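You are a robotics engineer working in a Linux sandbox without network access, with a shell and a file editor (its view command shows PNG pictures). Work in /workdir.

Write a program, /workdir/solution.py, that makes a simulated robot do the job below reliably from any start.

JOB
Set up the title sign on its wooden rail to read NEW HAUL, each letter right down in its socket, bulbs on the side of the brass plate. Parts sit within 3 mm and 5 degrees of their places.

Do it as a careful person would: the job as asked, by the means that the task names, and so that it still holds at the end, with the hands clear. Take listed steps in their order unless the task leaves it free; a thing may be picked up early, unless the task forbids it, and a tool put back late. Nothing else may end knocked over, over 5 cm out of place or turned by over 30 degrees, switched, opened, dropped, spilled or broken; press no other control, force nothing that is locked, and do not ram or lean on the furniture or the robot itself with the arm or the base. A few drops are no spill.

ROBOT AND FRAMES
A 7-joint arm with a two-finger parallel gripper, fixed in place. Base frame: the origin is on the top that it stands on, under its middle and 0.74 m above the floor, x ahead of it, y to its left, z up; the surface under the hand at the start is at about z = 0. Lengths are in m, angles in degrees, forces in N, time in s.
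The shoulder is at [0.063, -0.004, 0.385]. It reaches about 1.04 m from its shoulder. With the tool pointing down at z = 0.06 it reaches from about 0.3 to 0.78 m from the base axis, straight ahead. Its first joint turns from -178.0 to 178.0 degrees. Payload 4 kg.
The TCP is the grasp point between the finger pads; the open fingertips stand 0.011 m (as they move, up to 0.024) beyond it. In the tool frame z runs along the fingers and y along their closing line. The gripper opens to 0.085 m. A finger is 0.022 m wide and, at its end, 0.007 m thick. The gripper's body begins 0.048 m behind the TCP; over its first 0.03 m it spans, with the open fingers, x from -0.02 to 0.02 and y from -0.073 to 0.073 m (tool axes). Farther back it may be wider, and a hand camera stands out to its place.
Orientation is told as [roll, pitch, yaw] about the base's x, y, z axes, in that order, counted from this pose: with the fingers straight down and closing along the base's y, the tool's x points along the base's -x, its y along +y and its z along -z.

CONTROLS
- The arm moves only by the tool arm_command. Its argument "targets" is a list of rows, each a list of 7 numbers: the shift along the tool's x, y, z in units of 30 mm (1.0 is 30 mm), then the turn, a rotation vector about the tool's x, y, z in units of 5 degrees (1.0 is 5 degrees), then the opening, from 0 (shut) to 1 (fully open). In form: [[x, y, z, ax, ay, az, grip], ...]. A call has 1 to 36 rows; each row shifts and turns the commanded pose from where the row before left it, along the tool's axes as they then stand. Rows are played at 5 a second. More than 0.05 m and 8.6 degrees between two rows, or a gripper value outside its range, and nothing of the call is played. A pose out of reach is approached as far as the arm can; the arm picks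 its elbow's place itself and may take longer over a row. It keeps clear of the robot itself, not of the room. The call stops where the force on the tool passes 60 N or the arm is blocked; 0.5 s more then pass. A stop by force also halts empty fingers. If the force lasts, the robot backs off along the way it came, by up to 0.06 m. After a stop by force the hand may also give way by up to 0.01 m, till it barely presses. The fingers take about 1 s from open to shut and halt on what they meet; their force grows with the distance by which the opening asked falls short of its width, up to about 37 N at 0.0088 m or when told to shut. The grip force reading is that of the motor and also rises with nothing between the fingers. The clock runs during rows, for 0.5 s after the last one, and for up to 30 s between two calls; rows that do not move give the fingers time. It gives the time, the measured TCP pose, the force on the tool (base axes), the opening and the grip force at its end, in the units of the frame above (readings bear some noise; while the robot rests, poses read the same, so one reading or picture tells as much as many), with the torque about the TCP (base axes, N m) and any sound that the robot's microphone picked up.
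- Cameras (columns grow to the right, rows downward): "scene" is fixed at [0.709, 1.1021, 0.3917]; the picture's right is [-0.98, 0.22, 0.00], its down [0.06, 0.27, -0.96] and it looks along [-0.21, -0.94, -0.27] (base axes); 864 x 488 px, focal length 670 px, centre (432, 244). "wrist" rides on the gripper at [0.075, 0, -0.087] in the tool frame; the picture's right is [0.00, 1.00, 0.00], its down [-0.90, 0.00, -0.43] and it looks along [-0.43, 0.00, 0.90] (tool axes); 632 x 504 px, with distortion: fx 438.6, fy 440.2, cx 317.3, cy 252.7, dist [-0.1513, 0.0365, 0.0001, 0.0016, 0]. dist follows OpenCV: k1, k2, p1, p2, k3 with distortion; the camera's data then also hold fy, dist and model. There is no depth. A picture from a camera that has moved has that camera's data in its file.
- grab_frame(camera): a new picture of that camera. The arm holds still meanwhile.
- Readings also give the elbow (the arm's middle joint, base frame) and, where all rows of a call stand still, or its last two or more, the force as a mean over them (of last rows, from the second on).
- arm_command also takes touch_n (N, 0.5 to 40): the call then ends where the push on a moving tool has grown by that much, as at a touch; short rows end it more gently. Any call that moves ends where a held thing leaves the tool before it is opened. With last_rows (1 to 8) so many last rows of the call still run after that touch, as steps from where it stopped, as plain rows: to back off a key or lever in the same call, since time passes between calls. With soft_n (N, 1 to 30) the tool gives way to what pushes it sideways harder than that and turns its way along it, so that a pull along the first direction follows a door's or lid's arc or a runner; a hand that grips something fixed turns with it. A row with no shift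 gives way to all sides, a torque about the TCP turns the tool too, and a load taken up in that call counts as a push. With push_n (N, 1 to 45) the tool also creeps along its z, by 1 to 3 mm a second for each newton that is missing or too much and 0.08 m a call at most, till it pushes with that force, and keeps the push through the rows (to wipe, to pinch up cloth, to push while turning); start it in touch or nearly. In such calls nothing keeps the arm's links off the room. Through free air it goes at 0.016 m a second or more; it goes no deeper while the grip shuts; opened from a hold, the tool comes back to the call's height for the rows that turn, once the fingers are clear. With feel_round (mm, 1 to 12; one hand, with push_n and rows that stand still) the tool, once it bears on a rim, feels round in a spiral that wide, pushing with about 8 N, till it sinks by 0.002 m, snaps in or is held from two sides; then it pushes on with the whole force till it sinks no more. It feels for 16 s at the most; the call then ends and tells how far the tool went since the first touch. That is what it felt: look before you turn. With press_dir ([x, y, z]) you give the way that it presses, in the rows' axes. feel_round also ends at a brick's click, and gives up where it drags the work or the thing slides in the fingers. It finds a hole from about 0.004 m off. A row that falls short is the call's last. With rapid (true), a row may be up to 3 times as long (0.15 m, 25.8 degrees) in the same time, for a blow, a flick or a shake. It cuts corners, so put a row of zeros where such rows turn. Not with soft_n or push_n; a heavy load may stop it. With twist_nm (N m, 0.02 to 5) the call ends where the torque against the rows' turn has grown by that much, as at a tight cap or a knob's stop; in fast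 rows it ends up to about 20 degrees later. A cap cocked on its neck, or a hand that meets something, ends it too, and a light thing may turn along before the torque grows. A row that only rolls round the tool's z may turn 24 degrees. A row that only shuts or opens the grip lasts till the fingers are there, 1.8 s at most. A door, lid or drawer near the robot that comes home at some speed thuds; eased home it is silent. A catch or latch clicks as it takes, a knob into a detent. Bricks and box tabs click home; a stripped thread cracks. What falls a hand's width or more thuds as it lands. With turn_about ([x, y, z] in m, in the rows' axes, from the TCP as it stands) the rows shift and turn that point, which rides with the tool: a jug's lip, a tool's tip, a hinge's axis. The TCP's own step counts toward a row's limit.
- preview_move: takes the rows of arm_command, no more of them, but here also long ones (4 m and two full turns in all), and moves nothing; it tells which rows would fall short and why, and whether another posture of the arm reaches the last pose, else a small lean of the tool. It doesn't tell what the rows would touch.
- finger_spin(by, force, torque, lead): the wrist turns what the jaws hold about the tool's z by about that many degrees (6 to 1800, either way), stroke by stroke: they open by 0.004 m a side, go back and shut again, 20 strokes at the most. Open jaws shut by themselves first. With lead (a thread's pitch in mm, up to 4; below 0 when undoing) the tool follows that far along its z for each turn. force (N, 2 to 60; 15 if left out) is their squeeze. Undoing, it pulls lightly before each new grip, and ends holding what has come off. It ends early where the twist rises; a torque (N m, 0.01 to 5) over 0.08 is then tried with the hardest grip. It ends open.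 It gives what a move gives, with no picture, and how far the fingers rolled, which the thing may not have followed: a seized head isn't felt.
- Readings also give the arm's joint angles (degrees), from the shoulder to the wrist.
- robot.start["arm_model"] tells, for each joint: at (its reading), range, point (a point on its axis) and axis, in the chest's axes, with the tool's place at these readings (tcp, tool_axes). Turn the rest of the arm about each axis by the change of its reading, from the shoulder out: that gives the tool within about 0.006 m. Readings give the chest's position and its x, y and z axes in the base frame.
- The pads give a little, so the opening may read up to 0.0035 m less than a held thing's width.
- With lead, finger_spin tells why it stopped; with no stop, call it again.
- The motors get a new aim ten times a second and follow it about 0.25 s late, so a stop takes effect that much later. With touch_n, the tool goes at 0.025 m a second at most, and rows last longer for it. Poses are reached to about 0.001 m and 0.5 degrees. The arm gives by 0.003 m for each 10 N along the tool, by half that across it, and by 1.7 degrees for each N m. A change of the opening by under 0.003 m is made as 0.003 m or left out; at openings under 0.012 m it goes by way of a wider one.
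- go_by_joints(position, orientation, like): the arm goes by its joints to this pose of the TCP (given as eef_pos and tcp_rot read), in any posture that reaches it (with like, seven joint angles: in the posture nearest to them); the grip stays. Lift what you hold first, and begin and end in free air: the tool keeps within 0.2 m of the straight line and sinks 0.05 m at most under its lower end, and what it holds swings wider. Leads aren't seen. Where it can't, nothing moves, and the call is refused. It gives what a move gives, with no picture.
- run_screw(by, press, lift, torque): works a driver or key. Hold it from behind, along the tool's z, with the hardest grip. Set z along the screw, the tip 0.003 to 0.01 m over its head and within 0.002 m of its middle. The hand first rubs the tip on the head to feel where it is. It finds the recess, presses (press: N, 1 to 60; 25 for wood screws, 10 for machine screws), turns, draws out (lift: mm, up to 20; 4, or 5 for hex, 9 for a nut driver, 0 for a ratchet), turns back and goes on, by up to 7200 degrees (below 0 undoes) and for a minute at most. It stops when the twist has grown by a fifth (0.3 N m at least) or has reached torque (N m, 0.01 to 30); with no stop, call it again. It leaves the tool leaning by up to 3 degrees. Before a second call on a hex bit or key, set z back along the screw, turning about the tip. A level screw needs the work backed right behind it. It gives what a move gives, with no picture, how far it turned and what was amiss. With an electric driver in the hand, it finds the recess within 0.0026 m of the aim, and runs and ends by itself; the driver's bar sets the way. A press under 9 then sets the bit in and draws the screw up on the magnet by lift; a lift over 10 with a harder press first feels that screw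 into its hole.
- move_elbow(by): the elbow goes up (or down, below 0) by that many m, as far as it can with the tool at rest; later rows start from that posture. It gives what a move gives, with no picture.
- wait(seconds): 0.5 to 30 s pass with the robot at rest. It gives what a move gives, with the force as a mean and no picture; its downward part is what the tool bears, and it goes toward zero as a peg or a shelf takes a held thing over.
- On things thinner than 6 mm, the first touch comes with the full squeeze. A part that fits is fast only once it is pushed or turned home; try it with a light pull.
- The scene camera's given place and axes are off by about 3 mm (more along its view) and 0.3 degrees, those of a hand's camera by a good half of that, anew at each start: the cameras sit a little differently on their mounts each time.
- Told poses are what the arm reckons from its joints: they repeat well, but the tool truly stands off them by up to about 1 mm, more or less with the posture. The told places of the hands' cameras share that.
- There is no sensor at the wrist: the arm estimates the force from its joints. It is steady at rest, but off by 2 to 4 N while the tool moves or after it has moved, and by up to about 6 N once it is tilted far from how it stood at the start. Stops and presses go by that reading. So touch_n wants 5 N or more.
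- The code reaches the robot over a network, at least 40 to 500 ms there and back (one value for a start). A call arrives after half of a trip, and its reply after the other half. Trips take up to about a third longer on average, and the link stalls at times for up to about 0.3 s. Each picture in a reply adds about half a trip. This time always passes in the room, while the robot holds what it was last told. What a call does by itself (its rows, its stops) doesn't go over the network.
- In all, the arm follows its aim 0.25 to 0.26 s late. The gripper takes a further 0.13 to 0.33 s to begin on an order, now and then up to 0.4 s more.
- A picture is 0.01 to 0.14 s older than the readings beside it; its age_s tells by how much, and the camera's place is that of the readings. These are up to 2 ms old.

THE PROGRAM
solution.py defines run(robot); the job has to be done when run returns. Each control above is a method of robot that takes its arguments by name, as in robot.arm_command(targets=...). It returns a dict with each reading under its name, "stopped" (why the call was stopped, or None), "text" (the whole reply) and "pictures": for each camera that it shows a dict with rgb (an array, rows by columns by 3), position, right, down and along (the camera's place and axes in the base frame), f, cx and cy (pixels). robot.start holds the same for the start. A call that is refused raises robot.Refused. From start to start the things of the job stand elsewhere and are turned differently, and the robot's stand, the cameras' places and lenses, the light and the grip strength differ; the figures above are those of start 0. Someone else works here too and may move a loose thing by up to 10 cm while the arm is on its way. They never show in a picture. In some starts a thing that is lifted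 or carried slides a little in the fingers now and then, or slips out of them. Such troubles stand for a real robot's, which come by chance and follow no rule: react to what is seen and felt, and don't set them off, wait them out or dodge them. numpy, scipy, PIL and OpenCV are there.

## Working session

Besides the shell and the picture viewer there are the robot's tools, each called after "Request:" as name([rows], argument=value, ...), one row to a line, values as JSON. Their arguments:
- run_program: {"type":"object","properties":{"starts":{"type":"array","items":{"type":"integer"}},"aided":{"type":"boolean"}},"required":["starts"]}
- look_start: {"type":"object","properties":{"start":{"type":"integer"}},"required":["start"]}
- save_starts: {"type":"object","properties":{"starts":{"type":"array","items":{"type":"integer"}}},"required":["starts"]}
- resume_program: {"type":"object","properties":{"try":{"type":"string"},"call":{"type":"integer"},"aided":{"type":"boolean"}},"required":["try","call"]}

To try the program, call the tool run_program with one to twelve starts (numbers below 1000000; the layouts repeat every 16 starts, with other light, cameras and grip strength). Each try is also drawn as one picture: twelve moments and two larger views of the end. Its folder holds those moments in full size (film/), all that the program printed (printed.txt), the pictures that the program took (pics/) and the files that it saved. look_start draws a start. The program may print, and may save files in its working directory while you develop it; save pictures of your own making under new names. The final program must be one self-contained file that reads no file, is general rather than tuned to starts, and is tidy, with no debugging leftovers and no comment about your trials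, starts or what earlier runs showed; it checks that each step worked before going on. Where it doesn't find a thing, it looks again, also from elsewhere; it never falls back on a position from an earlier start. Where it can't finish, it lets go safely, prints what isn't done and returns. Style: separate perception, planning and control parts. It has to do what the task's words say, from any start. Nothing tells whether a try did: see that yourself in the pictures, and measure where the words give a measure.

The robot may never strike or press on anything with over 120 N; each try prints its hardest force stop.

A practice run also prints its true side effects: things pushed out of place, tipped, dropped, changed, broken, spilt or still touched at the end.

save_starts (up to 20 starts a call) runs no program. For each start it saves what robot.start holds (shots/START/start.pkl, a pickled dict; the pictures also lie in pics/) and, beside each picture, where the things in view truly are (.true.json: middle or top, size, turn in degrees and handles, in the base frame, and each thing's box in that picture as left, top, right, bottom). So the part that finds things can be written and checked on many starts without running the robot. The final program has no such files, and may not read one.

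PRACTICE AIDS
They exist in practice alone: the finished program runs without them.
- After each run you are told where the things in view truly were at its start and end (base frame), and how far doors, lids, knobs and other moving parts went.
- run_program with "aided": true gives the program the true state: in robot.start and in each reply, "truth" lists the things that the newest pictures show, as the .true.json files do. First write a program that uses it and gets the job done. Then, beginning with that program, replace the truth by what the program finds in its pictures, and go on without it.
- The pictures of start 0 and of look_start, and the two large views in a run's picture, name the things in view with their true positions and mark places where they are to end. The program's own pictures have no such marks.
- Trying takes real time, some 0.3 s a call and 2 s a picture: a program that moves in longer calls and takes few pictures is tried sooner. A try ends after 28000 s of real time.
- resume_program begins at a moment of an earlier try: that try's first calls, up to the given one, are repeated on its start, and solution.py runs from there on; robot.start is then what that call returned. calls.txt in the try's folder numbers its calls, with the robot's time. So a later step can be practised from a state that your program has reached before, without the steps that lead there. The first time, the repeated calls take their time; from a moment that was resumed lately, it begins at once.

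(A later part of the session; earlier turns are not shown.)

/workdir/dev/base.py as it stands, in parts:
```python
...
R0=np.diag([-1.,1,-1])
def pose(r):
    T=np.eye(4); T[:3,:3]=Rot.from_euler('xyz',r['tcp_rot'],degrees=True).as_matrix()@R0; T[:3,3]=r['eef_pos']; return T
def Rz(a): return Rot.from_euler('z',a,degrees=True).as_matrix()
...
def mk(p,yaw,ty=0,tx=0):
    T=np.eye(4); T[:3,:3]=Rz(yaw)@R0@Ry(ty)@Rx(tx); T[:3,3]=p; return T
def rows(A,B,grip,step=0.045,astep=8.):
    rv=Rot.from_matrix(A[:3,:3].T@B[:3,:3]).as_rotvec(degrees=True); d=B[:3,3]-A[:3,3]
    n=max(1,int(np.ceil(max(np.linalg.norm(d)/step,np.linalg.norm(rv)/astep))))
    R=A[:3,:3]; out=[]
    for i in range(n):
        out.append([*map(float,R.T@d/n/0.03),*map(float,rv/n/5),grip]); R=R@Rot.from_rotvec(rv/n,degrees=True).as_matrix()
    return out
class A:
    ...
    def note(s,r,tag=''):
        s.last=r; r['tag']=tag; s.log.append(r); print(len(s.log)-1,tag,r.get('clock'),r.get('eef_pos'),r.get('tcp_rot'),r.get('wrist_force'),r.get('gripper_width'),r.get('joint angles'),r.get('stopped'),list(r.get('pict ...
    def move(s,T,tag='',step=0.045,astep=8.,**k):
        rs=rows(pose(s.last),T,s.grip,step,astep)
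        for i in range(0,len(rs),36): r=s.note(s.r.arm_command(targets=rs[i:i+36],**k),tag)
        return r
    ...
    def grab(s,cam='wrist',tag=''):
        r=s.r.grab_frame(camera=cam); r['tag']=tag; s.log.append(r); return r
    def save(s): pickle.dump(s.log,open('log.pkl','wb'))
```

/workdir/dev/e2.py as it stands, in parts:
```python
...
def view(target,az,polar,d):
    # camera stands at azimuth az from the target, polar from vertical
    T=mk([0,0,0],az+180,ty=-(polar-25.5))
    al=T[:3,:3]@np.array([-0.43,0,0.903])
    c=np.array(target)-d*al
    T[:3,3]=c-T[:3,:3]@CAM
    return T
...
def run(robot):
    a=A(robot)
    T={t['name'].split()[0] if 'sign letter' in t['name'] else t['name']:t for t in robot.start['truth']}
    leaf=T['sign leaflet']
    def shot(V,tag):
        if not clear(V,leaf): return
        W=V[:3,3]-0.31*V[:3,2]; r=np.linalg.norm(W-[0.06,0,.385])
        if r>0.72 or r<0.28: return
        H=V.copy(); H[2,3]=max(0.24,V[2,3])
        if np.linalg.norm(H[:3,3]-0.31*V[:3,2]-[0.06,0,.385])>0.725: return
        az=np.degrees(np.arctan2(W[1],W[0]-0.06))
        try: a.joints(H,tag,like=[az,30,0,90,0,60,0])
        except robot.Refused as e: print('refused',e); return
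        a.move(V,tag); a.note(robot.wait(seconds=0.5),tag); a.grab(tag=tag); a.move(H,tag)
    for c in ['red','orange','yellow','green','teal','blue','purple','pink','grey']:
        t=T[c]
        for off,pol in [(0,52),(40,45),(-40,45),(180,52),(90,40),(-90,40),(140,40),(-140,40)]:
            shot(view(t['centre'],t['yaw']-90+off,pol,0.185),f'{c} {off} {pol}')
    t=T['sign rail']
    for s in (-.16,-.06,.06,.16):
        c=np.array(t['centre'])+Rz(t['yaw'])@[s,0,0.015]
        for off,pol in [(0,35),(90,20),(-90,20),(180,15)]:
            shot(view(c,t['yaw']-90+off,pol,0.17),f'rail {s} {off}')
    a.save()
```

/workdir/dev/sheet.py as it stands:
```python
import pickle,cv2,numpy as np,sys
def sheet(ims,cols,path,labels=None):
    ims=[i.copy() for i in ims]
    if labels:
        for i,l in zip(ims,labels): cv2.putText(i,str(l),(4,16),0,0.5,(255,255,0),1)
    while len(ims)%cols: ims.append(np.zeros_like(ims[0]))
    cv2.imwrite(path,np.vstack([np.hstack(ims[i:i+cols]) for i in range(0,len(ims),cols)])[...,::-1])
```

View /workdir/v/a.png

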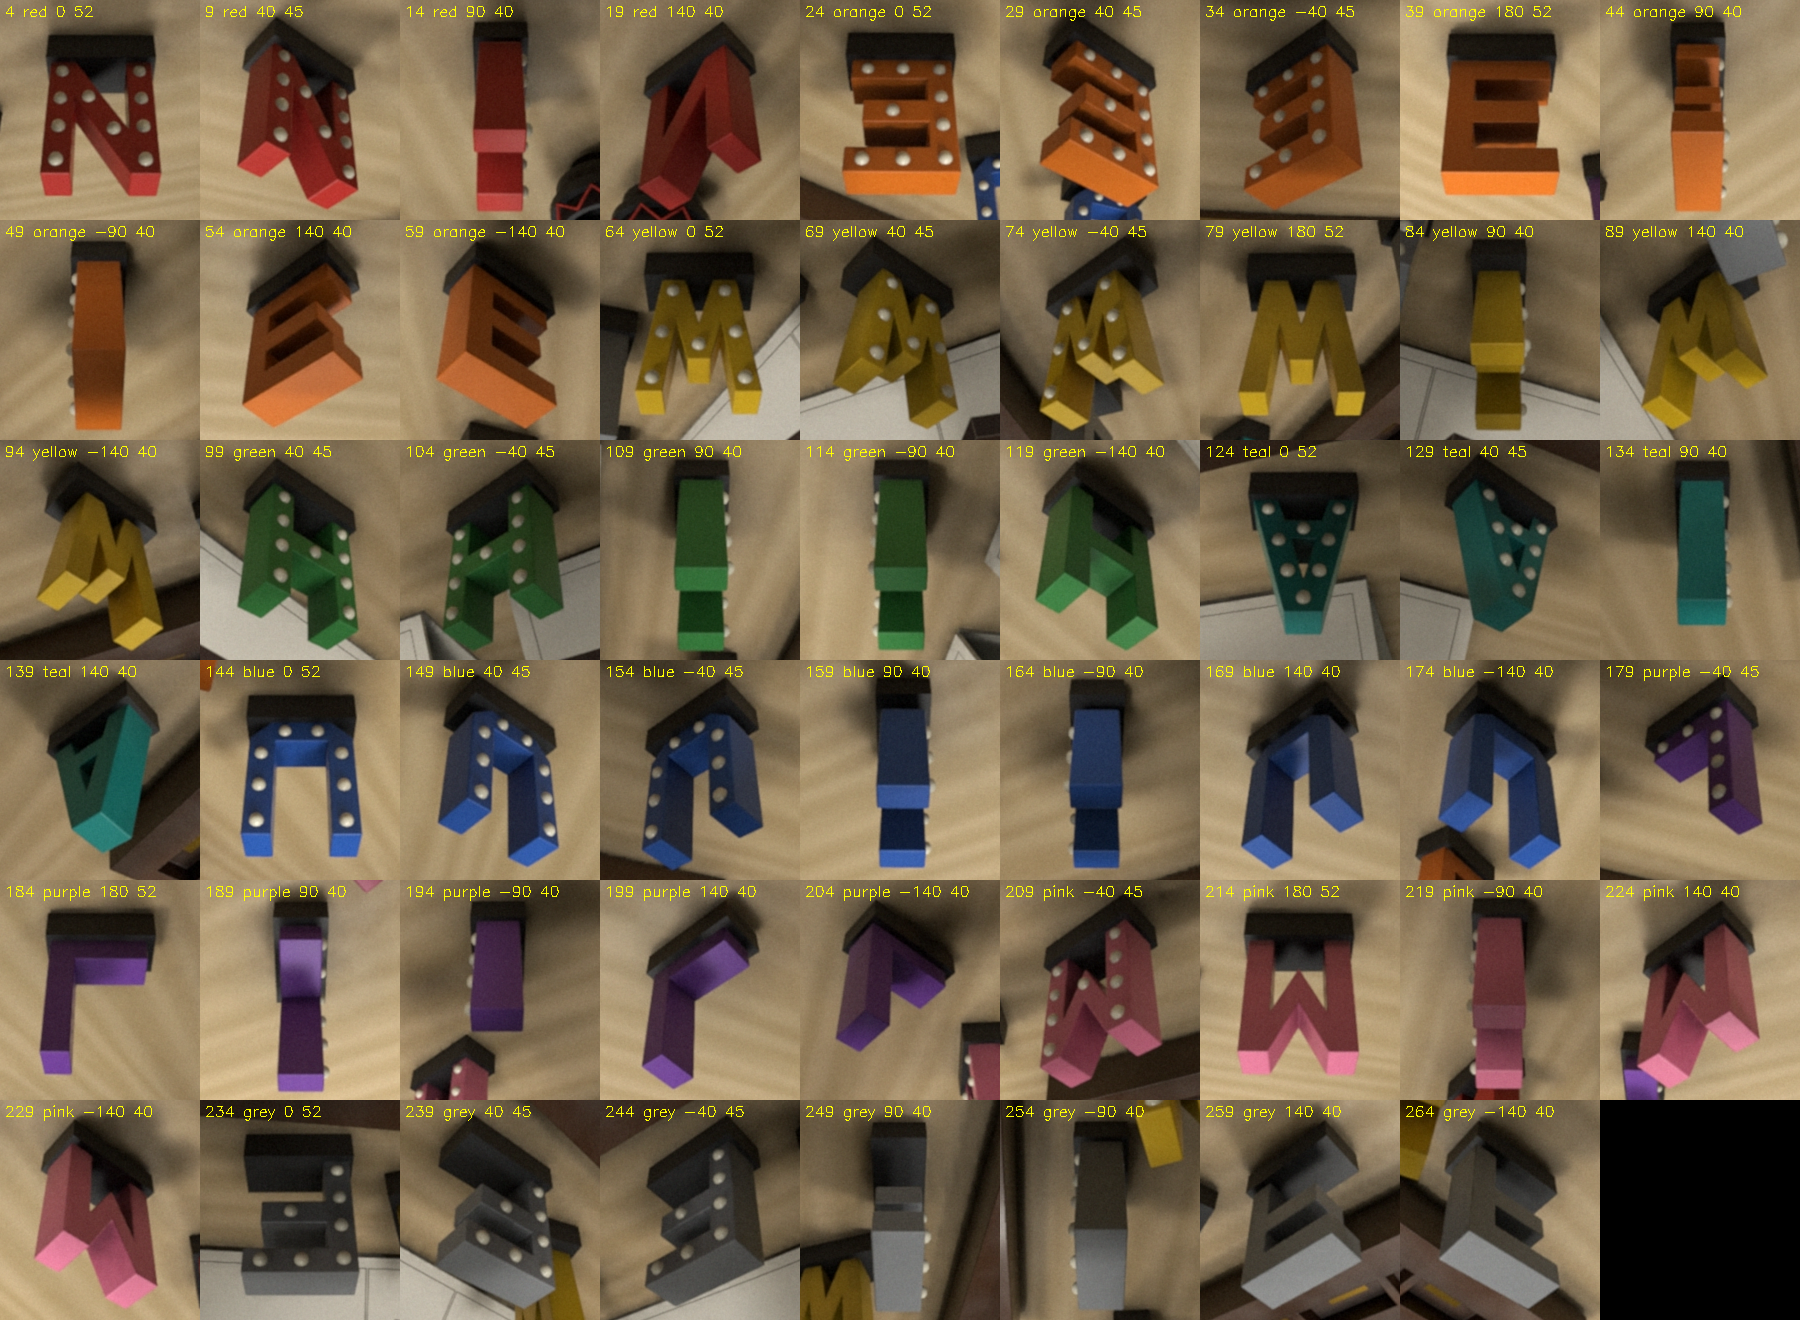

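```bash
cd /workdir; cat > dev/rect.py <<'EOF'
import sys; sys.path.insert(0,'dev')
from sheet import *
from base import *
def proj(p,X):
    Q=(X-p['position'])@np.array([p['right'],p['down'],p['along']]).T
    x=Q[...,0]/Q[...,2]; y=Q[...,1]/Q[...,2]
    if 'dist' in p:
        k1,k2,p1,p2,k3=p['dist']; r=x*x+y*y; f=1+k1*r+k2*r*r+k3*r**3
        x,y=x*f+2*p1*x*y+p2*(r+2*x*x),y*f+p1*(r+2*y*y)+2*p2*x*y
    return np.stack([p['f']*x+p['cx'],p.get('fy',p['f'])*y+p['cy']],-1)
if __name__=='__main__':
    L=pickle.load(open('runs/004_start2/log.pkl','rb'))
    T={t['name'].split()[0]:t for t in L[0]['truth']}
    ims=[];lab=[]
    for i,yy in [(4,-9),(24,-9),(64,-9),(79,9),(99,-9),(124,-9),(144,-9),(184,9),(179,-9),(214,9),(209,-9),(234,-9)]:
        t=T[L[i]['tag'].split()[0]]; p=L[i]['pictures']['wrist']
        s=7
        x,z=np.meshgrid(np.arange(-30*s,30*s)/s,np.arange(78*s,-4*s,-1)/s)
        X=np.stack([x,x*0+yy,z],-1)/1000@Rz(t['yaw']).T+np.array(t['centre'])*[1,1,0]
        uv=proj(p,X).astype(np.float32)
        im=cv2.remap(p['rgb'],uv[...,0],uv[...,1],cv2.INTER_CUBIC)
        im=(255*(im/255.)**0.6).astype(np.uint8)
        for a in range(-30,30,10): cv2.line(im,((a+30)*s,0),((a+30)*s,im.shape[0]),(0,255,255),1)
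        for a in range(0,80,10): cv2.line(im,(0,(78-a)*s),(im.shape[1],(78-a)*s),(0,255,255),1)
        ims.append(im); lab.append(L[i]['tag'])
    sheet(ims[:8],4,'v/a.png',lab[:8]); sheet(ims[8:],4,'v/b.png',lab[8:])
EOF
python3 dev/rect.py
python3 - <<'EOF'
s=open('dev/e2.py').read()
s=s.replace("for c in ['red','orange','yellow','green','teal','blue','purple','pink','grey']:","for c in []:").replace("shot(view(c,t['yaw']-90+off,pol,0.17)","shot(view(c,t['yaw']-90+off,pol,0.2)").replace("[(0,35),(90,20),(-90,20),(180,15)]","[(0,45),(0,15),(90,25),(-90,25),(180,15),(50,40)]")
s=s.replace("print(len(s.log)","0 and print(len(s.log)")
open('dev/e3.py','w').write(s)
EOF
cat dev/base.py dev/e3.py | sed 's/; print(len(s.log)/; 0 and print(len(s.log)/' > solution.py
```

```text
(no output)
```

View /workdir/v/a.png

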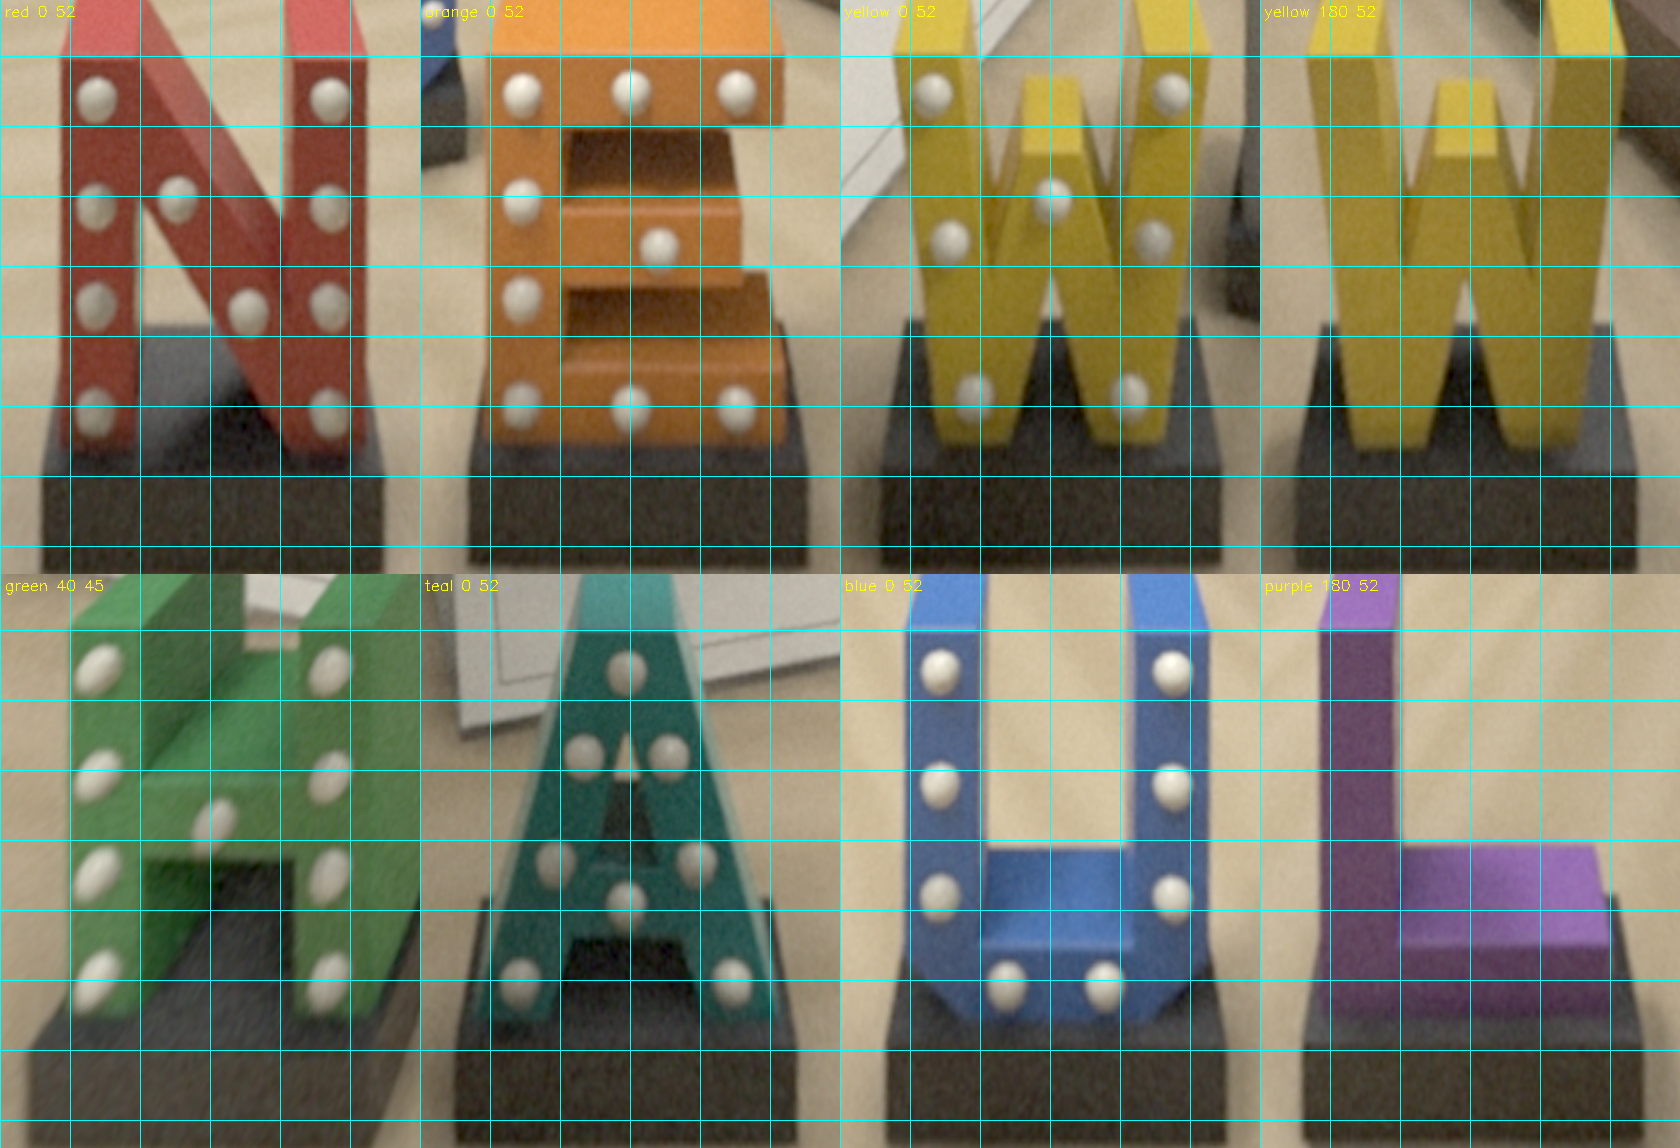

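Request:
run_program(starts=[2], aided=true)

```text
start 2: the program ran to its end; ended at 250 s after 110 calls; force stops 0; side effects: none; picture: runs/005_start2/film.png
truly, at the start (base frame, m): sign rail middle [0.528, 0.097, 0.015], turned -136.0 degrees; red sign letter middle [0.288, 0.011, 0.036], turned 23.0 degrees; orange sign letter middle [0.442, 0.253, 0.036], turned -92.0 degrees; yellow sign letter middle [0.582, 0.004, 0.036], turned 157.0 degrees; green sign letter middle [0.445, -0.14, 0.036], turned -125.0 degrees; teal sign letter middle [0.694, 0.146, 0.036], turned -152.0 degrees; blue sign letter middle [0.519, 0.315, 0.036], turned -75.0 degrees; purple sign letter middle [0.345, 0.178, 0.036], turned -73.0 degrees; sign leaflet middle [0.678, -0.112, 0.133], turned -135.0 degrees; grey sign letter middle [0.516, -0.021, 0.036], turned -130.0 degrees; microphone body middle [0.272, -0.195, 0.046], turned -135.0 degrees; pink sign letter middle [0.343, 0.088, 0.036], turned -120.0 degrees; shock mount middle [0.24, -0.071, 0.022], turned -135.0 degrees; microphone leaflet middle [0.338, -0.452, 0.133], turned -135.0 degrees; microphone stem middle [0.159, -0.11, 0.023], turned -135.0 degrees
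truly, at the end (base frame, m): sign rail middle [0.528, 0.097, 0.015], turned -136.0 degrees; red sign letter middle [0.288, 0.011, 0.036], turned 23.0 degrees; orange sign letter middle [0.442, 0.253, 0.036], turned -92.0 degrees; yellow sign letter middle [0.582, 0.004, 0.036], turned 157.0 degrees; green sign letter middle [0.445, -0.14, 0.036], turned -125.0 degrees; teal sign letter middle [0.694, 0.146, 0.036], turned -152.0 degrees; blue sign letter middle [0.519, 0.315, 0.036], turned -75.0 degrees; purple sign letter middle [0.345, 0.178, 0.036], turned -73.0 degrees; grey sign letter middle [0.516, -0.021, 0.036], turned -130.0 degrees; pink sign letter middle [0.343, 0.088, 0.036], turned -120.0 degrees; shock mount middle [0.24, -0.071, 0.022], turned -135.0 degrees; microphone body middle [0.272, -0.195, 0.046], turned -135.0 degrees; sign leaflet middle [0.678, -0.112, 0.133], turned -135.0 degrees; microphone stem middle [0.159, -0.11, 0.023], turned -135.0 degrees; microphone capsule middle [0.088, -0.152, 0.009], turned -135.0 degrees; microphone base middle [0.151, -0.264, 0.016], turned -135.0 degrees
```

```bash
cd /workdir; python3 -c "
import sys; sys.path.insert(0,'dev')
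from rect import *
L=pickle.load(open('runs/005_start2/log.pkl','rb'))
P=[(i,r) for i,r in enumerate(L) if i and r.get('pictures')]
print([(i,r['tag']) for i,r in P])
g=lambda im:(255*(im/255.)**0.6).astype(np.uint8)
Q=[P[k] for k in (0,1,2,5,7,9)]
sheet([g(r['pictures']['wrist']['rgb']) for i,r in Q],3,'v/a.png',[f'{i} '+r['tag'] for i,r in Q])
t=L[0]['truth'][0]
ims=[]
for i,r in P:
    if r['tag'].split()[-1] not in ('0','180') or r['pictures']['wrist']['along'][2]>-0.9: continue
    c=float(r['tag'].split()[1])*1000
    s=6
    x,y=np.meshgrid(np.arange(-70*s,70*s)/s+c,np.arange(40*s,-40*s,-1)/s)
    X=np.stack([x,y,x*0+30],-1)/1000@Rz(t['yaw']).T+np.array(t['centre'])*[1,1,0]
    p=r['pictures']['wrist']; uv=proj(p,X).astype(np.float32)
    im=g(cv2.remap(p['rgb'],uv[...,0],uv[...,1],cv2.INTER_CUBIC))
    for a in range(0,140,10): cv2.line(im,(a*s,0),(a*s,im.shape[0]),(0,155,155),1)
    for a in range(0,80,10): cv2.line(im,(0,a*s),(im.shape[1],a*s),(0,155,155),1)
    cv2.putText(im,r['tag'],(4,16),0,0.6,(255,0,0),2)
    ims.append(im)
sheet(ims[:1]+ims[2:3]+ims[4:5]+ims[6:7],2,'v/b.png')
"
```

```text
[(4, 'rail -0.16 0'), (9, 'rail -0.16 0'), (14, 'rail -0.16 90'), (19, 'rail -0.16 -90'), (24, 'rail -0.16 180'), (29, 'rail -0.16 50'), (34, 'rail -0.06 0'), (39, 'rail -0.06 0'), (44, 'rail -0.06 90'), (49, 'rail -0.06 -90'), (54, 'rail -0.06 180'), (59, 'rail -0.06 50'), (64, 'rail 0.06 0'), (69, 'rail 0.06 0'), (74, 'rail 0.06 90'), (79, 'rail 0.06 -90'), (84, 'rail 0.06 180'), (89, 'rail 0.06 50'), (94, 'rail 0.16 0'), (99, 'rail 0.16 90'), (104, 'rail 0.16 -90'), (109, 'rail 0.16 180')]
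```

View /workdir/v/a.png

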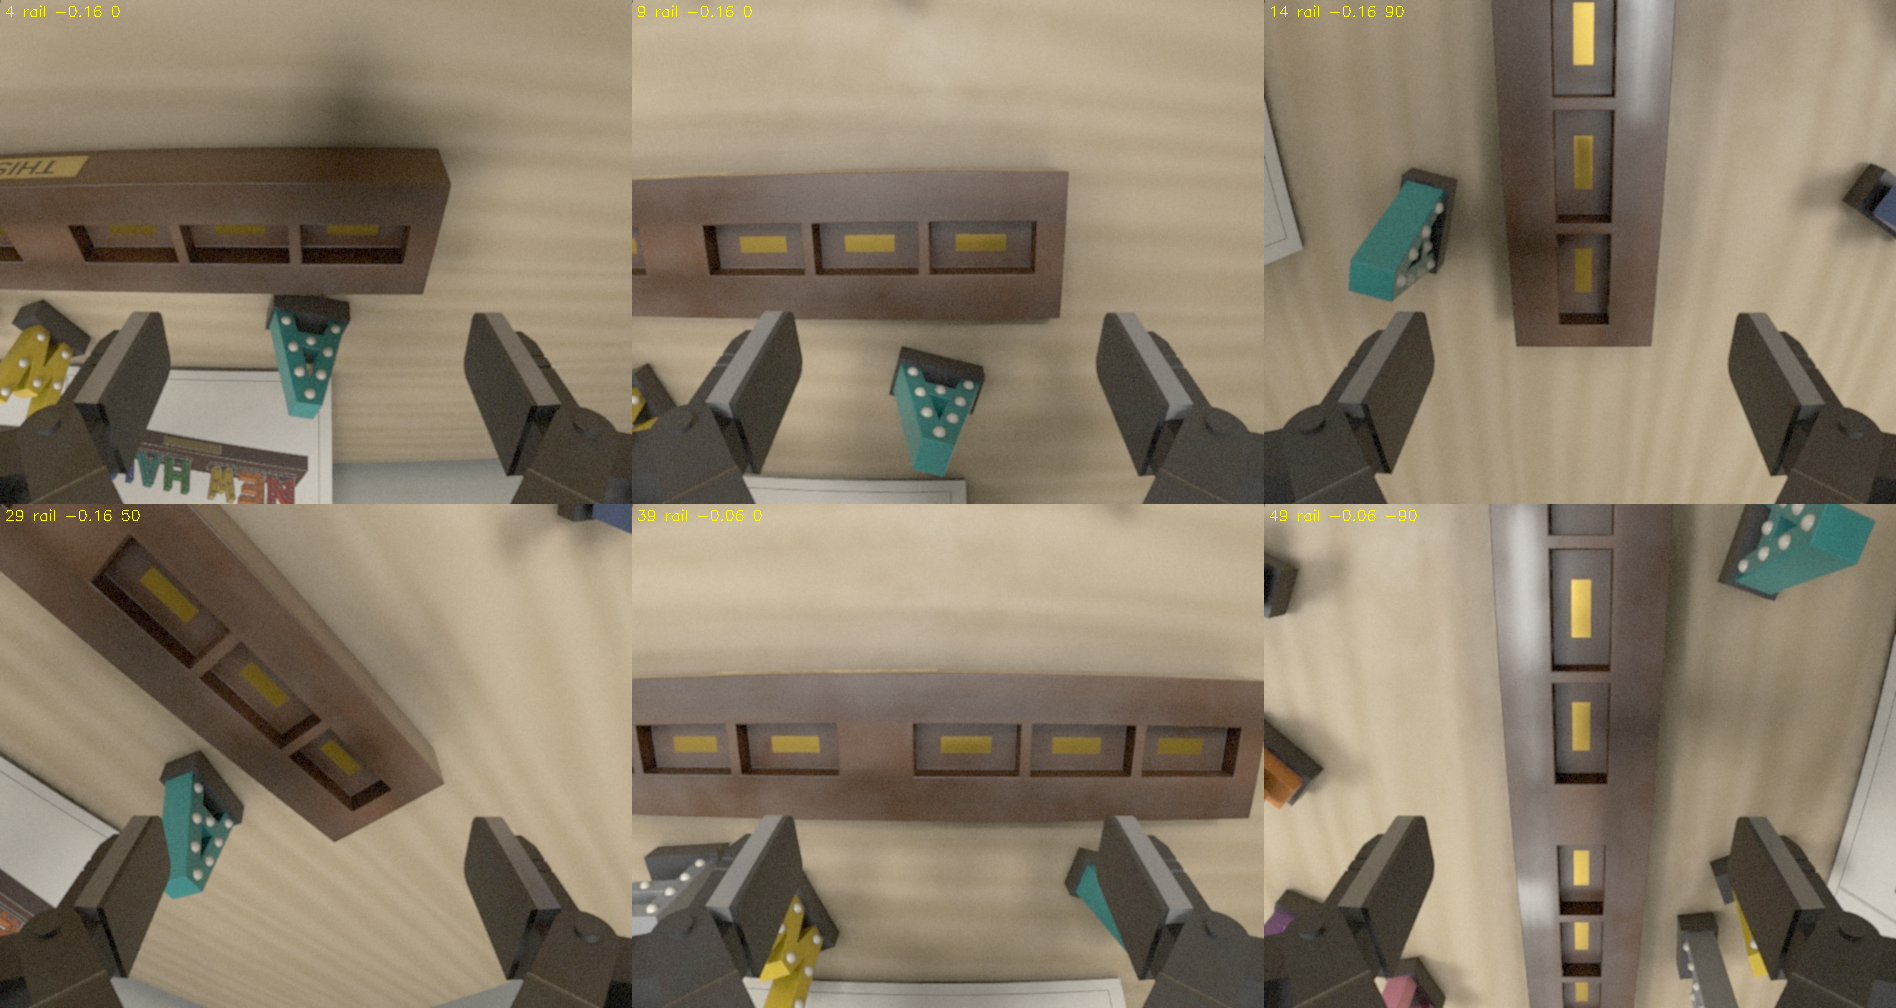

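View /workdir/v/b.png

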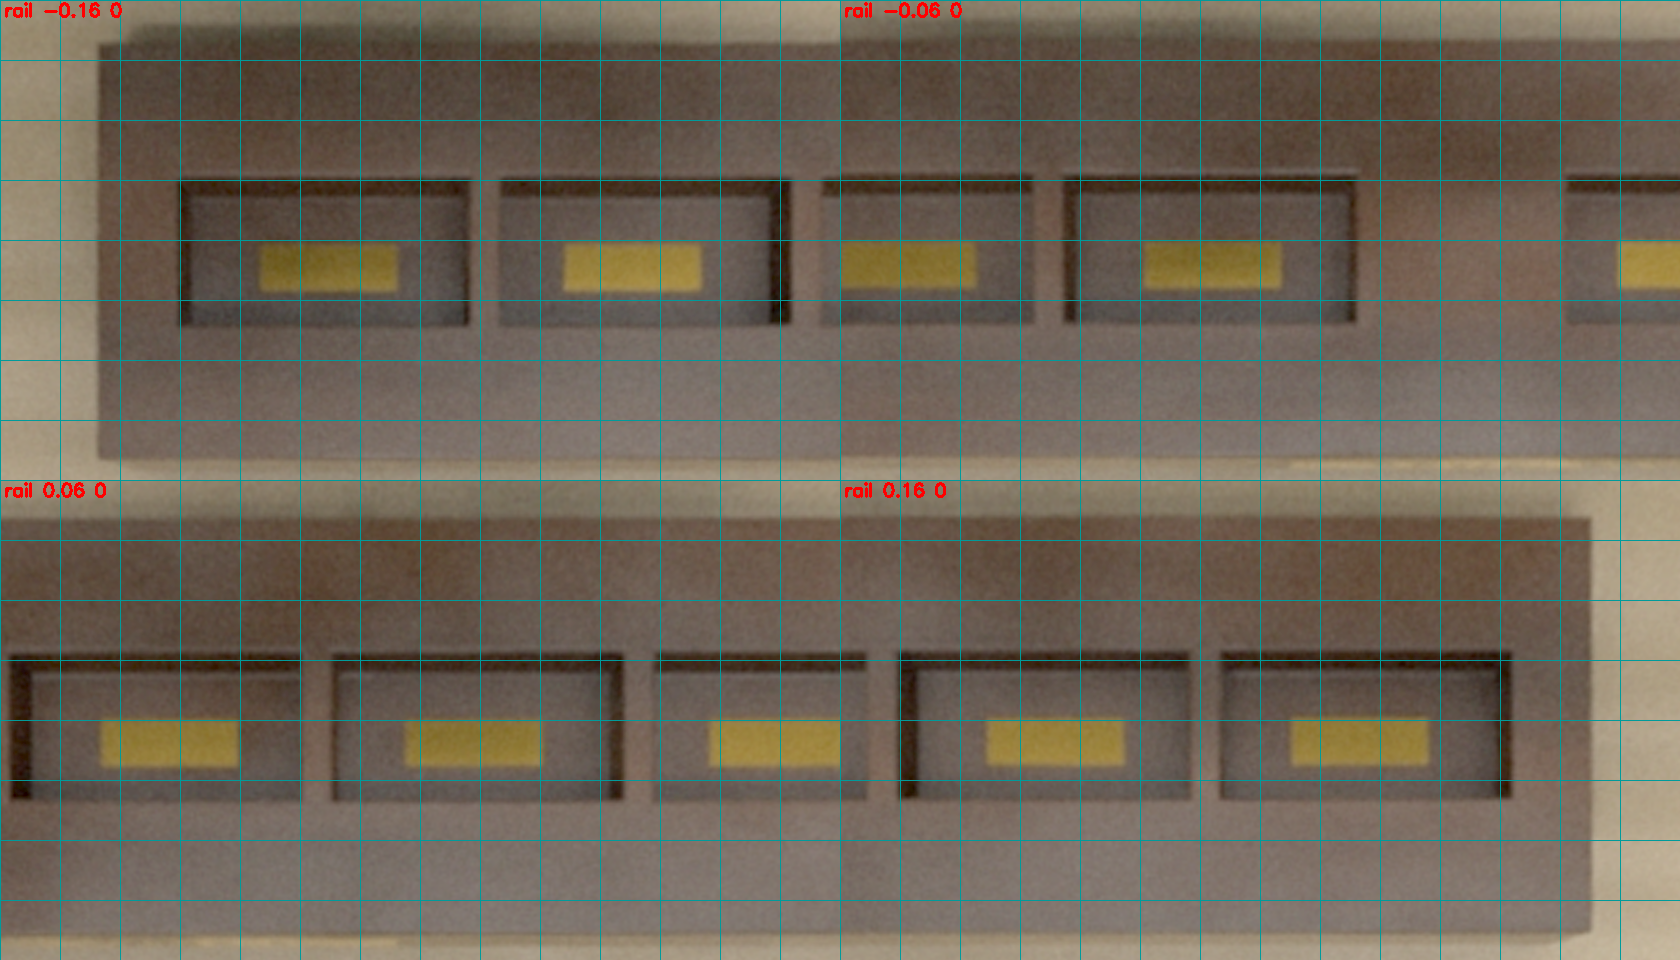

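```bash
cd /workdir; cat > dev/path.py <<'EOF'
SH=np.array([0.06,0,0.385])
def wrap(a): return (a+180)%360-180
def split(T):
    z=T[:3,2]; ax=np.cross([0,0,-1],z); s=np.linalg.norm(ax)
    lean=ax/s*np.degrees(np.arctan2(s,-z[2])) if s>1e-9 else np.zeros(3)
    U=Rot.from_rotvec(-lean,degrees=True).as_matrix()@T[:3,:3]
    d=T[:3,3]-SH; az=np.degrees(np.arctan2(d[1],d[0]))
    l=Rz(-az)@lean
    return np.array([az,np.hypot(d[0],d[1]),T[2,3],wrap(np.degrees(np.arctan2(U[1,0],U[0,0]))-az),l[0],l[1]])
def join(c):
    az,r,z,psi,a,b=c; T=np.eye(4)
    T[:3,:3]=Rz(az)@Rot.from_rotvec([a,b,0],degrees=True).as_matrix()@Rz(psi+180)@R0
    T[:3,3]=Rz(az)@[r,0,0]+[SH[0],0,z]; return T
def transit(a,T,tag=''):
    A_=pose(a.last); c0=split(A_); c1=split(T); j7=a.last['joint angles'][6]
    c0[3]=j7+wrap(c0[3]-j7)
    n=int(np.ceil(max(abs(c1[3]+c1[0]-c0[3]-c0[0])/6.5+np.linalg.norm(c1[4:]-c0[4:])/8,np.linalg.norm(T[:3,3]-A_[:3,3])/0.035,1)))
    rs=[];P=A_
    for i in range(1,n+1):
        Q=join(c0+(c1-c0)*i/n); rs+=rows(P,Q,a.grip,0.049,8.5); P=Q
    for i in range(0,len(rs),36): r=a.note(a.r.arm_command(targets=rs[i:i+36]),tag)
    return r
def up(T,d): T=T.copy(); T[2,3]+=d; return T
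EOF
cat > dev/e4.py <<'EOF'
def run(robot):
    a=A(robot)
    def tr(): return {t['name'].split()[0] if 'sign letter' in t['name'] else t['name']:t for t in a.log[-1]['truth']}
    T=tr(); rail=T['sign rail']
    def fine(P,tag):
        for i in range(2): a.move(P,tag)
    def grip(g,tag):
        a.grip=g; return a.note(robot.arm_command(targets=[[0,0,0,0,0,0,g]]),tag)
    def snap(tag):
        a.note(robot.wait(seconds=0.5),tag); a.grab(tag=tag)
    a.move(up(pose(a.last),0.06))
    transit(a,mk([0.45,0.1,0.3],-90))
    for g in (1,0.7,0.5,0.35,0.2,0): grip(g,'g'); snap(f'open {g}'); a.grab('scene',f'open {g}')
    for c,sx,gx,pitch in [('red',-177,0,0),('orange',-123,0,12),('yellow',-69,0,0),('green',15,0,5),('teal',69,0,-8),('blue',123,11,0),('purple',177,-10,0)]:
        t=T[c]
        G=mk(np.array(t['centre'])*[1,1,0]+Rz(t['yaw'])@[gx/1000,0,0.055],t['yaw']+180,ty=-pitch)
        a.grip=0.5
        transit(a,up(G,0.12),c+' above'); snap(c+' above')
        a.move(up(G,0.05)); snap(c+' pre')
        a.move(G,c+' down',touch_n=8); fine(G,'fine'); snap(c+' at')
        r=grip(0,c+' shut'); print(r['grip_force']); snap(c+' shut')
        a.move(up(G,0.12),'lift'); snap(c+' lift')
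        P=mk(np.array(rail['centre'])*[1,1,0]+Rz(rail['yaw'])@[(sx+gx)/1000,0,0.055+0.03],rail['yaw']+180,ty=-pitch)
        transit(a,up(P,0.09),c+' over'); snap(c+' over')
        a.move(up(P,0.02)); snap(c+' h20')
        fine(up(P,0.004),'fine'); snap(c+' h4')
        r=a.move(up(P,-0.02),c+' ins',step=0.003,touch_n=6); print(r['text']); snap(c+' ins')
        if r['eef_pos'][2]>P[2,3]-0.006:
            pd=P[:3,:3].T@[0,0,-1]
            r=a.note(robot.arm_command(targets=[[0,0,0,0,0,0,0]]*3,push_n=10,feel_round=3,press_dir=[float(v) for v in pd]),'feel'); print(r['text']); snap(c+' feel')
        grip(0.45,'open'); a.move(up(pose(a.last),0.09)); snap(c+' done'); print(tr().get(c))
    a.save()
EOF
cat dev/base.py dev/path.py dev/e4.py > solution.py
```

```text
(no output)
```

Request:
run_program(starts=[2], aided=true)

```text
start 2: the program ran to its end; ended at 379 s after 285 calls; force stops 0; side effects: none; picture: runs/006_start2/film.png
truly, at the start (base frame, m): sign rail middle [0.528, 0.097, 0.015], turned -136.0 degrees; red sign letter middle [0.288, 0.011, 0.036], turned 23.0 degrees; orange sign letter middle [0.442, 0.253, 0.036], turned -92.0 degrees; yellow sign letter middle [0.582, 0.004, 0.036], turned 157.0 degrees; green sign letter middle [0.445, -0.14, 0.036], turned -125.0 degrees; teal sign letter middle [0.694, 0.146, 0.036], turned -152.0 degrees; blue sign letter middle [0.519, 0.315, 0.036], turned -75.0 degrees; purple sign letter middle [0.345, 0.178, 0.036], turned -73.0 degrees; sign leaflet middle [0.678, -0.112, 0.133], turned -135.0 degrees; grey sign letter middle [0.516, -0.021, 0.036], turned -130.0 degrees; microphone body middle [0.272, -0.195, 0.046], turned -135.0 degrees; pink sign letter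 middle [0.343, 0.088, 0.036], turned -120.0 degrees; shock mount middle [0.24, -0.071, 0.022], turned -135.0 degrees; microphone leaflet middle [0.338, -0.452, 0.133], turned -135.0 degrees; microphone stem middle [0.159, -0.11, 0.023], turned -135.0 degrees
truly, at the end (base frame, m): sign rail middle [0.527, 0.094, 0.015], turned -136.0 degrees; red sign letter middle [0.656, 0.216, 0.054], turned -136.0 degrees; orange sign letter middle [0.617, 0.179, 0.054], turned -136.0 degrees; yellow sign letter middle [0.578, 0.141, 0.054], turned -136.0 degrees; green sign letter middle [0.517, 0.083, 0.054], turned -136.0 degrees; teal sign letter middle [0.477, 0.046, 0.054], turned -136.0 degrees; blue sign letter middle [0.439, 0.009, 0.054], turned -136.0 degrees; purple sign letter middle [0.399, -0.029, 0.054], turned -136.0 degrees; grey sign letter middle [0.516, -0.021, 0.036], turned -130.0 degrees; pink sign letter middle [0.343, 0.088, 0.036], turned -120.0 degrees; shock mount middle [0.24, -0.071, 0.022], turned -135.0 degrees; microphone body middle [0.272, -0.195, 0.046], turned -135.0 degrees; sign leaflet middle [0.678, -0.112, 0.133], turned -135.0 degrees; microphone stem middle [0.159, -0.11, 0.023], turned -135.0 degrees; microphone capsule middle [0.088, -0.152, 0.009], turned -135.0 degrees; microphone base middle [0.151, -0.264, 0.016], turned -135.0 degrees
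2, 1.8] 0.018 [-2.0, 41.3, 2.1, 125.9, -7.1, 12.8, -125.6] stopped in row 3: the force on the tool changed by as much as was asked; the commanded pose now lies on the row's line, as far along as the tool got []
clock: 366.9
eef_pos: [0.4079, -0.0195, 0.0845]
tcp_rot: [0.0, -0.2, 43.9]
wrist_force: [-0.4, 0.2, 1.8]
moment: [0.01, -0.07, -0.06]
gripper_width: 0.018
grip_force: 32.9
joint angles: [-2.0, 41.3, 2.1, 125.9, -7.1, 12.8, -125.6]
elbow: [0.338, -0.015, 0.7011]
joints allow a turn about the tool's z of: [110.0, -360.0]
chest position: [-0.0001, 0.0001, 0.3848]
chest axes: [[1.0, 0.0, 0.0], [0.0, 1.0, 0.0], [0.0, 0.0, 1.0]]
stopped in row 3: the force on the tool changed by as much as was asked; the commanded pose now lies on the row's line, as far along as the tool got
277 purple ins 368.2 [0.4079, -0.0195, 0.0845] [0.0, -0.2, 43.9] [-0.3, 0.3, 1.7] 0.018 [-2.0, 41.3, 2.1, 125.9, -7.1, 12.8, -125.6] None []
279 feel 372.8 [0.4066, -0.0216, 0.0727] [0.5, 0.3, 44.1] [-0.5, 1.0, 2.3] 0.018 [-2.4, 43.4, 2.1, 125.4, -7.5, 11.8, -124.6] stopped in row 3: it sank and bears again, or is held from two sides; the commanded pose is now the measured one []
clock: 372.8
eef_pos: [0.4066, -0.0216, 0.0727]
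tcp_rot: [0.5, 0.3, 44.1]
wrist_force: [-0.5, 1.0, 2.3]
mean force: [-1.01, 0.7, 7.23]
moment: [-0.18, 0.0, 0.06]
gripper_width: 0.018
grip_force: 33.0
joint angles: [-2.4, 43.4, 2.1, 125.4, -7.5, 11.8, -124.6]
elbow: [0.349, -0.0171, 0.6898]
joints allow a turn about the tool's z of: [110.0, -360.0]
the tool went since the first touch: [-0.0012, -0.0021, -0.0118]
chest position: [-0.0001, 0.0001, 0.3848]
chest axes: [[1.0, 0.0, 0.0], [0.0, 1.0, 0.0], [0.0, 0.0, 1.0]]
stopped in row 3: it sank and bears again, or is held from two sides; the commanded pose is now the measured one
280 purple feel 374.0 [0.4067, -0.0217, 0.0727] [0.5, 0.3, 44.2] [-0.8, 1.0, 2.1] 0.018 [-2.4, 43.4, 2.1, 125.4, -7.5, 11.9, -124.6] None []
282 open 375.8 [0.4067, -0.0217, 0.0727] [0.5, 0.3, 44.1] [-0.6, 0.9, 1.2] 0.0387 [-2.4, 43.4, 2.1, 125.4, -7.5, 11.9, -124.6] None []
283  377.2 [0.4065, -0.022, 0.163] [0.4, 0.2, 44.2] [-0.6, 0.0, 0.4] 0.0387 [0.8, 29.2, 6.3, 123.6, -6.8, 27.9, -125.1] None []
284 purple done 378.4 [0.4067, -0.022, 0.1621] [0.5, 0.3, 44.1] [-0.7, -0.1, 0.9] 0.0387 [0.8, 29.4, 6.3, 123.5, -6.8, 28.0, -125.1] None []
{'name': 'purple sign letter', 'centre': [0.399, -0.029, 0.054], 'size': [0.048, 0.024, 0.072], 'yaw': -136.0, 'tilt': 0, 'foot_top_z': [0.018, 0.09]}
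```

```bash
cd /workdir; grep -E "^[0-9]+ .*(shut|ins|feel) |since the first" runs/006_start2/printed.txt | grep -v "^[0-9]* [a-z]* \(ins\|feel\).*None" | cut -c1-150; python3 -c "
import sys; sys.path.insert(0,'dev')
from rect import *
L=pickle.load(open('runs/006_start2/log.pkl','rb'))
P={(r['tag'],c):(i,p) for i,r in enumerate(L) if i and r.get('pictures') for c,p in r['pictures'].items()}
g=lambda im:(255*(im/255.)**0.7).astype(np.uint8)
K=['orange pre','orange at','orange shut','orange h20','orange h4','purple h4','teal h4','blue h4','red h4']
sheet([g(P[k,'wrist'][1]['rgb']) for k in K],3,'v/a.png',K)
"
```

```text
39 red shut 49.8 [0.2912, 0.0108, 0.063] [-0.3, -0.5, -156.6] [-0.3, 0.3, 0.9] 0.018 [-43.6, 94.3, -85.9, 144.9, 95.2, 90.9, -78.1] None []
40 red shut 51.0 [0.2912, 0.0108, 0.063] [-0.3, -0.5, -156.6] [-0.3, 0.3, 0.9] 0.018 [-43.6, 94.3, -85.9, 144.9, 95.2, 90.9, -78.1] None []
55 red ins 70.0 [0.6541, 0.2195, 0.0842] [-0.1, 0.1, 44.2] [-2.5, -1.7, 3.4] 0.018 [8.7, 66.8, -27.7, 60.8, 30.1, 59.0, -172.9] stopped in row 4: the 
58 feel 89.0 [0.6519, 0.218, 0.0825] [-0.2, -1.2, 45.1] [-1.9, 2.8, 7.9] 0.018 [9.1, 65.2, -24.8, 63.8, 27.2, 55.1, -170.9] None []
the tool went since the first touch: [-0.0025, -0.0018, -0.0015]
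76 orange shut 110.4 [0.4421, 0.2525, 0.0555] [0.0, -12.1, 88.0] [-0.8, -1.1, 0.3] 0.018 [10.3, 53.3, -23.4, 110.5, 30.7, 15.2, -145.4] None []
77 orange shut 111.6 [0.442, 0.2525, 0.0554] [0.0, -12.1, 88.0] [-0.9, -1.2, 0.3] 0.018 [10.3, 53.3, -23.4, 110.5, 30.7, 15.2, -145.4] None []
92 orange ins 128.0 [0.6161, 0.1827, 0.0731] [-0.1, -11.7, 44.0] [-1.2, -0.8, 0.6] 0.018 [9.1, 55.3, -10.2, 88.8, 6.0, 26.2, -155.3] stopped in row 7:
111 yellow shut 157.5 [0.5825, 0.004, 0.0545] [-0.4, 0.2, -23.1] [0.2, 1.7, 0.9] 0.018 [-31.5, 76.9, -65.0, 88.6, 74.8, 66.4, 106.0] None []
112 yellow shut 158.8 [0.5825, 0.004, 0.0545] [-0.4, 0.2, -23.1] [0.2, 1.6, 0.9] 0.018 [-31.5, 76.9, -65.0, 88.6, 74.8, 66.4, 106.0] None []
128 yellow ins 182.6 [0.5776, 0.1448, 0.0925] [0.0, 0.0, 43.9] [-1.3, 0.7, 2.7] 0.018 [11.3, 52.9, -7.3, 86.9, 8.9, 40.9, -158.5] stopped in row 3: th
131 feel 191.0 [0.5777, 0.14, 0.0848] [0.1, 1.2, 43.6] [0.6, 1.0, 1.6] 0.018 [11.7, 54.0, -6.1, 85.9, 8.1, 41.7, -157.9] stopped in row 3: it sank and
the tool went since the first touch: [0.0003, -0.0048, -0.0077]
149 green shut 212.4 [0.4455, -0.1402, 0.0556] [-0.3, -5.3, 55.0] [-0.7, 1.4, 0.1] 0.018 [-31.4, 49.0, -10.5, 115.1, 10.4, 15.4, -110.5] None []
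150 green shut 213.6 [0.4455, -0.1402, 0.0556] [-0.3, -5.3, 55.0] [-0.7, 1.4, 0.1] 0.018 [-31.4, 49.0, -10.5, 115.1, 10.4, 15.4, -110.5] None []
165 green ins 228.7 [0.5167, 0.0876, 0.086] [-0.1, -4.8, 43.9] [-1.3, 0.4, 1.8] 0.018 [4.1, 46.6, -7.1, 107.3, 6.4, 22.4, -150.8] stopped in row 3: th
168 feel 236.7 [0.5171, 0.0834, 0.0739] [-0.5, -5.2, 44.5] [1.3, -0.5, 0.6] 0.018 [4.2, 48.0, -6.3, 107.9, 5.8, 19.9, -149.1] stopped in row 3: it san
the tool went since the first touch: [-0.0003, -0.004, -0.012]
186 teal shut 257.8 [0.6937, 0.1461, 0.0548] [0.1, 8.2, 28.0] [-0.1, -0.2, 1.5] 0.018 [16.1, 75.2, 8.1, 39.5, -6.1, 73.5, -163.3] None []
187 teal shut 259.1 [0.6937, 0.1461, 0.0548] [0.1, 8.2, 28.0] [-0.1, -0.1, 1.5] 0.018 [16.1, 75.2, 8.1, 39.5, -6.1, 73.5, -163.3] None []
202 teal ins 274.3 [0.4781, 0.0493, 0.0898] [0.1, 7.8, 44.4] [-0.6, 1.0, 2.0] 0.018 [13.3, 46.7, 5.4, 105.1, 0.8, 34.8, -145.7] stopped in row 3: the 
205 feel 283.7 [0.4768, 0.0453, 0.0778] [-0.4, 7.6, 43.7] [-1.0, 1.1, 2.1] 0.018 [13.7, 48.0, 6.4, 105.9, -0.3, 32.4, -145.1] stopped in row 3: it san
the tool went since the first touch: [-0.0013, -0.0041, -0.0119]
223 blue shut 305.3 [0.5216, 0.3044, 0.055] [0.3, -0.4, 105.1] [0.3, 0.3, 0.7] 0.018 [27.8, 58.4, -9.3, 83.0, 11.8, 39.7, -116.7] None []
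224 blue shut 306.5 [0.5217, 0.3044, 0.055] [0.3, -0.4, 105.1] [0.3, 0.2, 0.7] 0.018 [27.8, 58.4, -9.3, 83.0, 11.8, 39.7, -116.7] None []
239 blue ins 322.2 [0.4319, 0.0036, 0.0854] [-0.1, 0.1, 43.6] [0.2, 0.2, 1.0] 0.018 [1.9, 42.2, 2.1, 121.3, -4.6, 16.5, -132.3] stopped in row 3: the 
242 feel 328.6 [0.4302, 0.0012, 0.0731] [0.0, 0.3, 44.0] [-0.8, 0.1, 1.8] 0.018 [1.7, 44.1, 2.2, 121.5, -5.2, 14.7, -131.1] stopped in row 3: it sank 
the tool went since the first touch: [-0.0018, -0.0019, -0.012]
260 purple shut 350.0 [0.3421, 0.1877, 0.0543] [0.3, 0.0, 106.7] [0.7, 1.0, 2.5] 0.018 [31.6, 46.3, -2.4, 127.0, 13.1, 7.2, -119.5] None []
261 purple shut 351.2 [0.3421, 0.1877, 0.0543] [0.3, 0.0, 106.7] [0.8, 1.0, 2.4] 0.018 [31.6, 46.3, -2.4, 127.0, 13.1, 7.2, -119.5] None []
276 purple ins 366.9 [0.4079, -0.0195, 0.0845] [0.0, -0.2, 43.9] [-0.4, 0.2, 1.8] 0.018 [-2.0, 41.3, 2.1, 125.9, -7.1, 12.8, -125.6] stopped in row 3:
279 feel 372.8 [0.4066, -0.0216, 0.0727] [0.5, 0.3, 44.1] [-0.5, 1.0, 2.3] 0.018 [-2.4, 43.4, 2.1, 125.4, -7.5, 11.8, -124.6] stopped in row 3: it san
the tool went since the first touch: [-0.0012, -0.0021, -0.0118]
```

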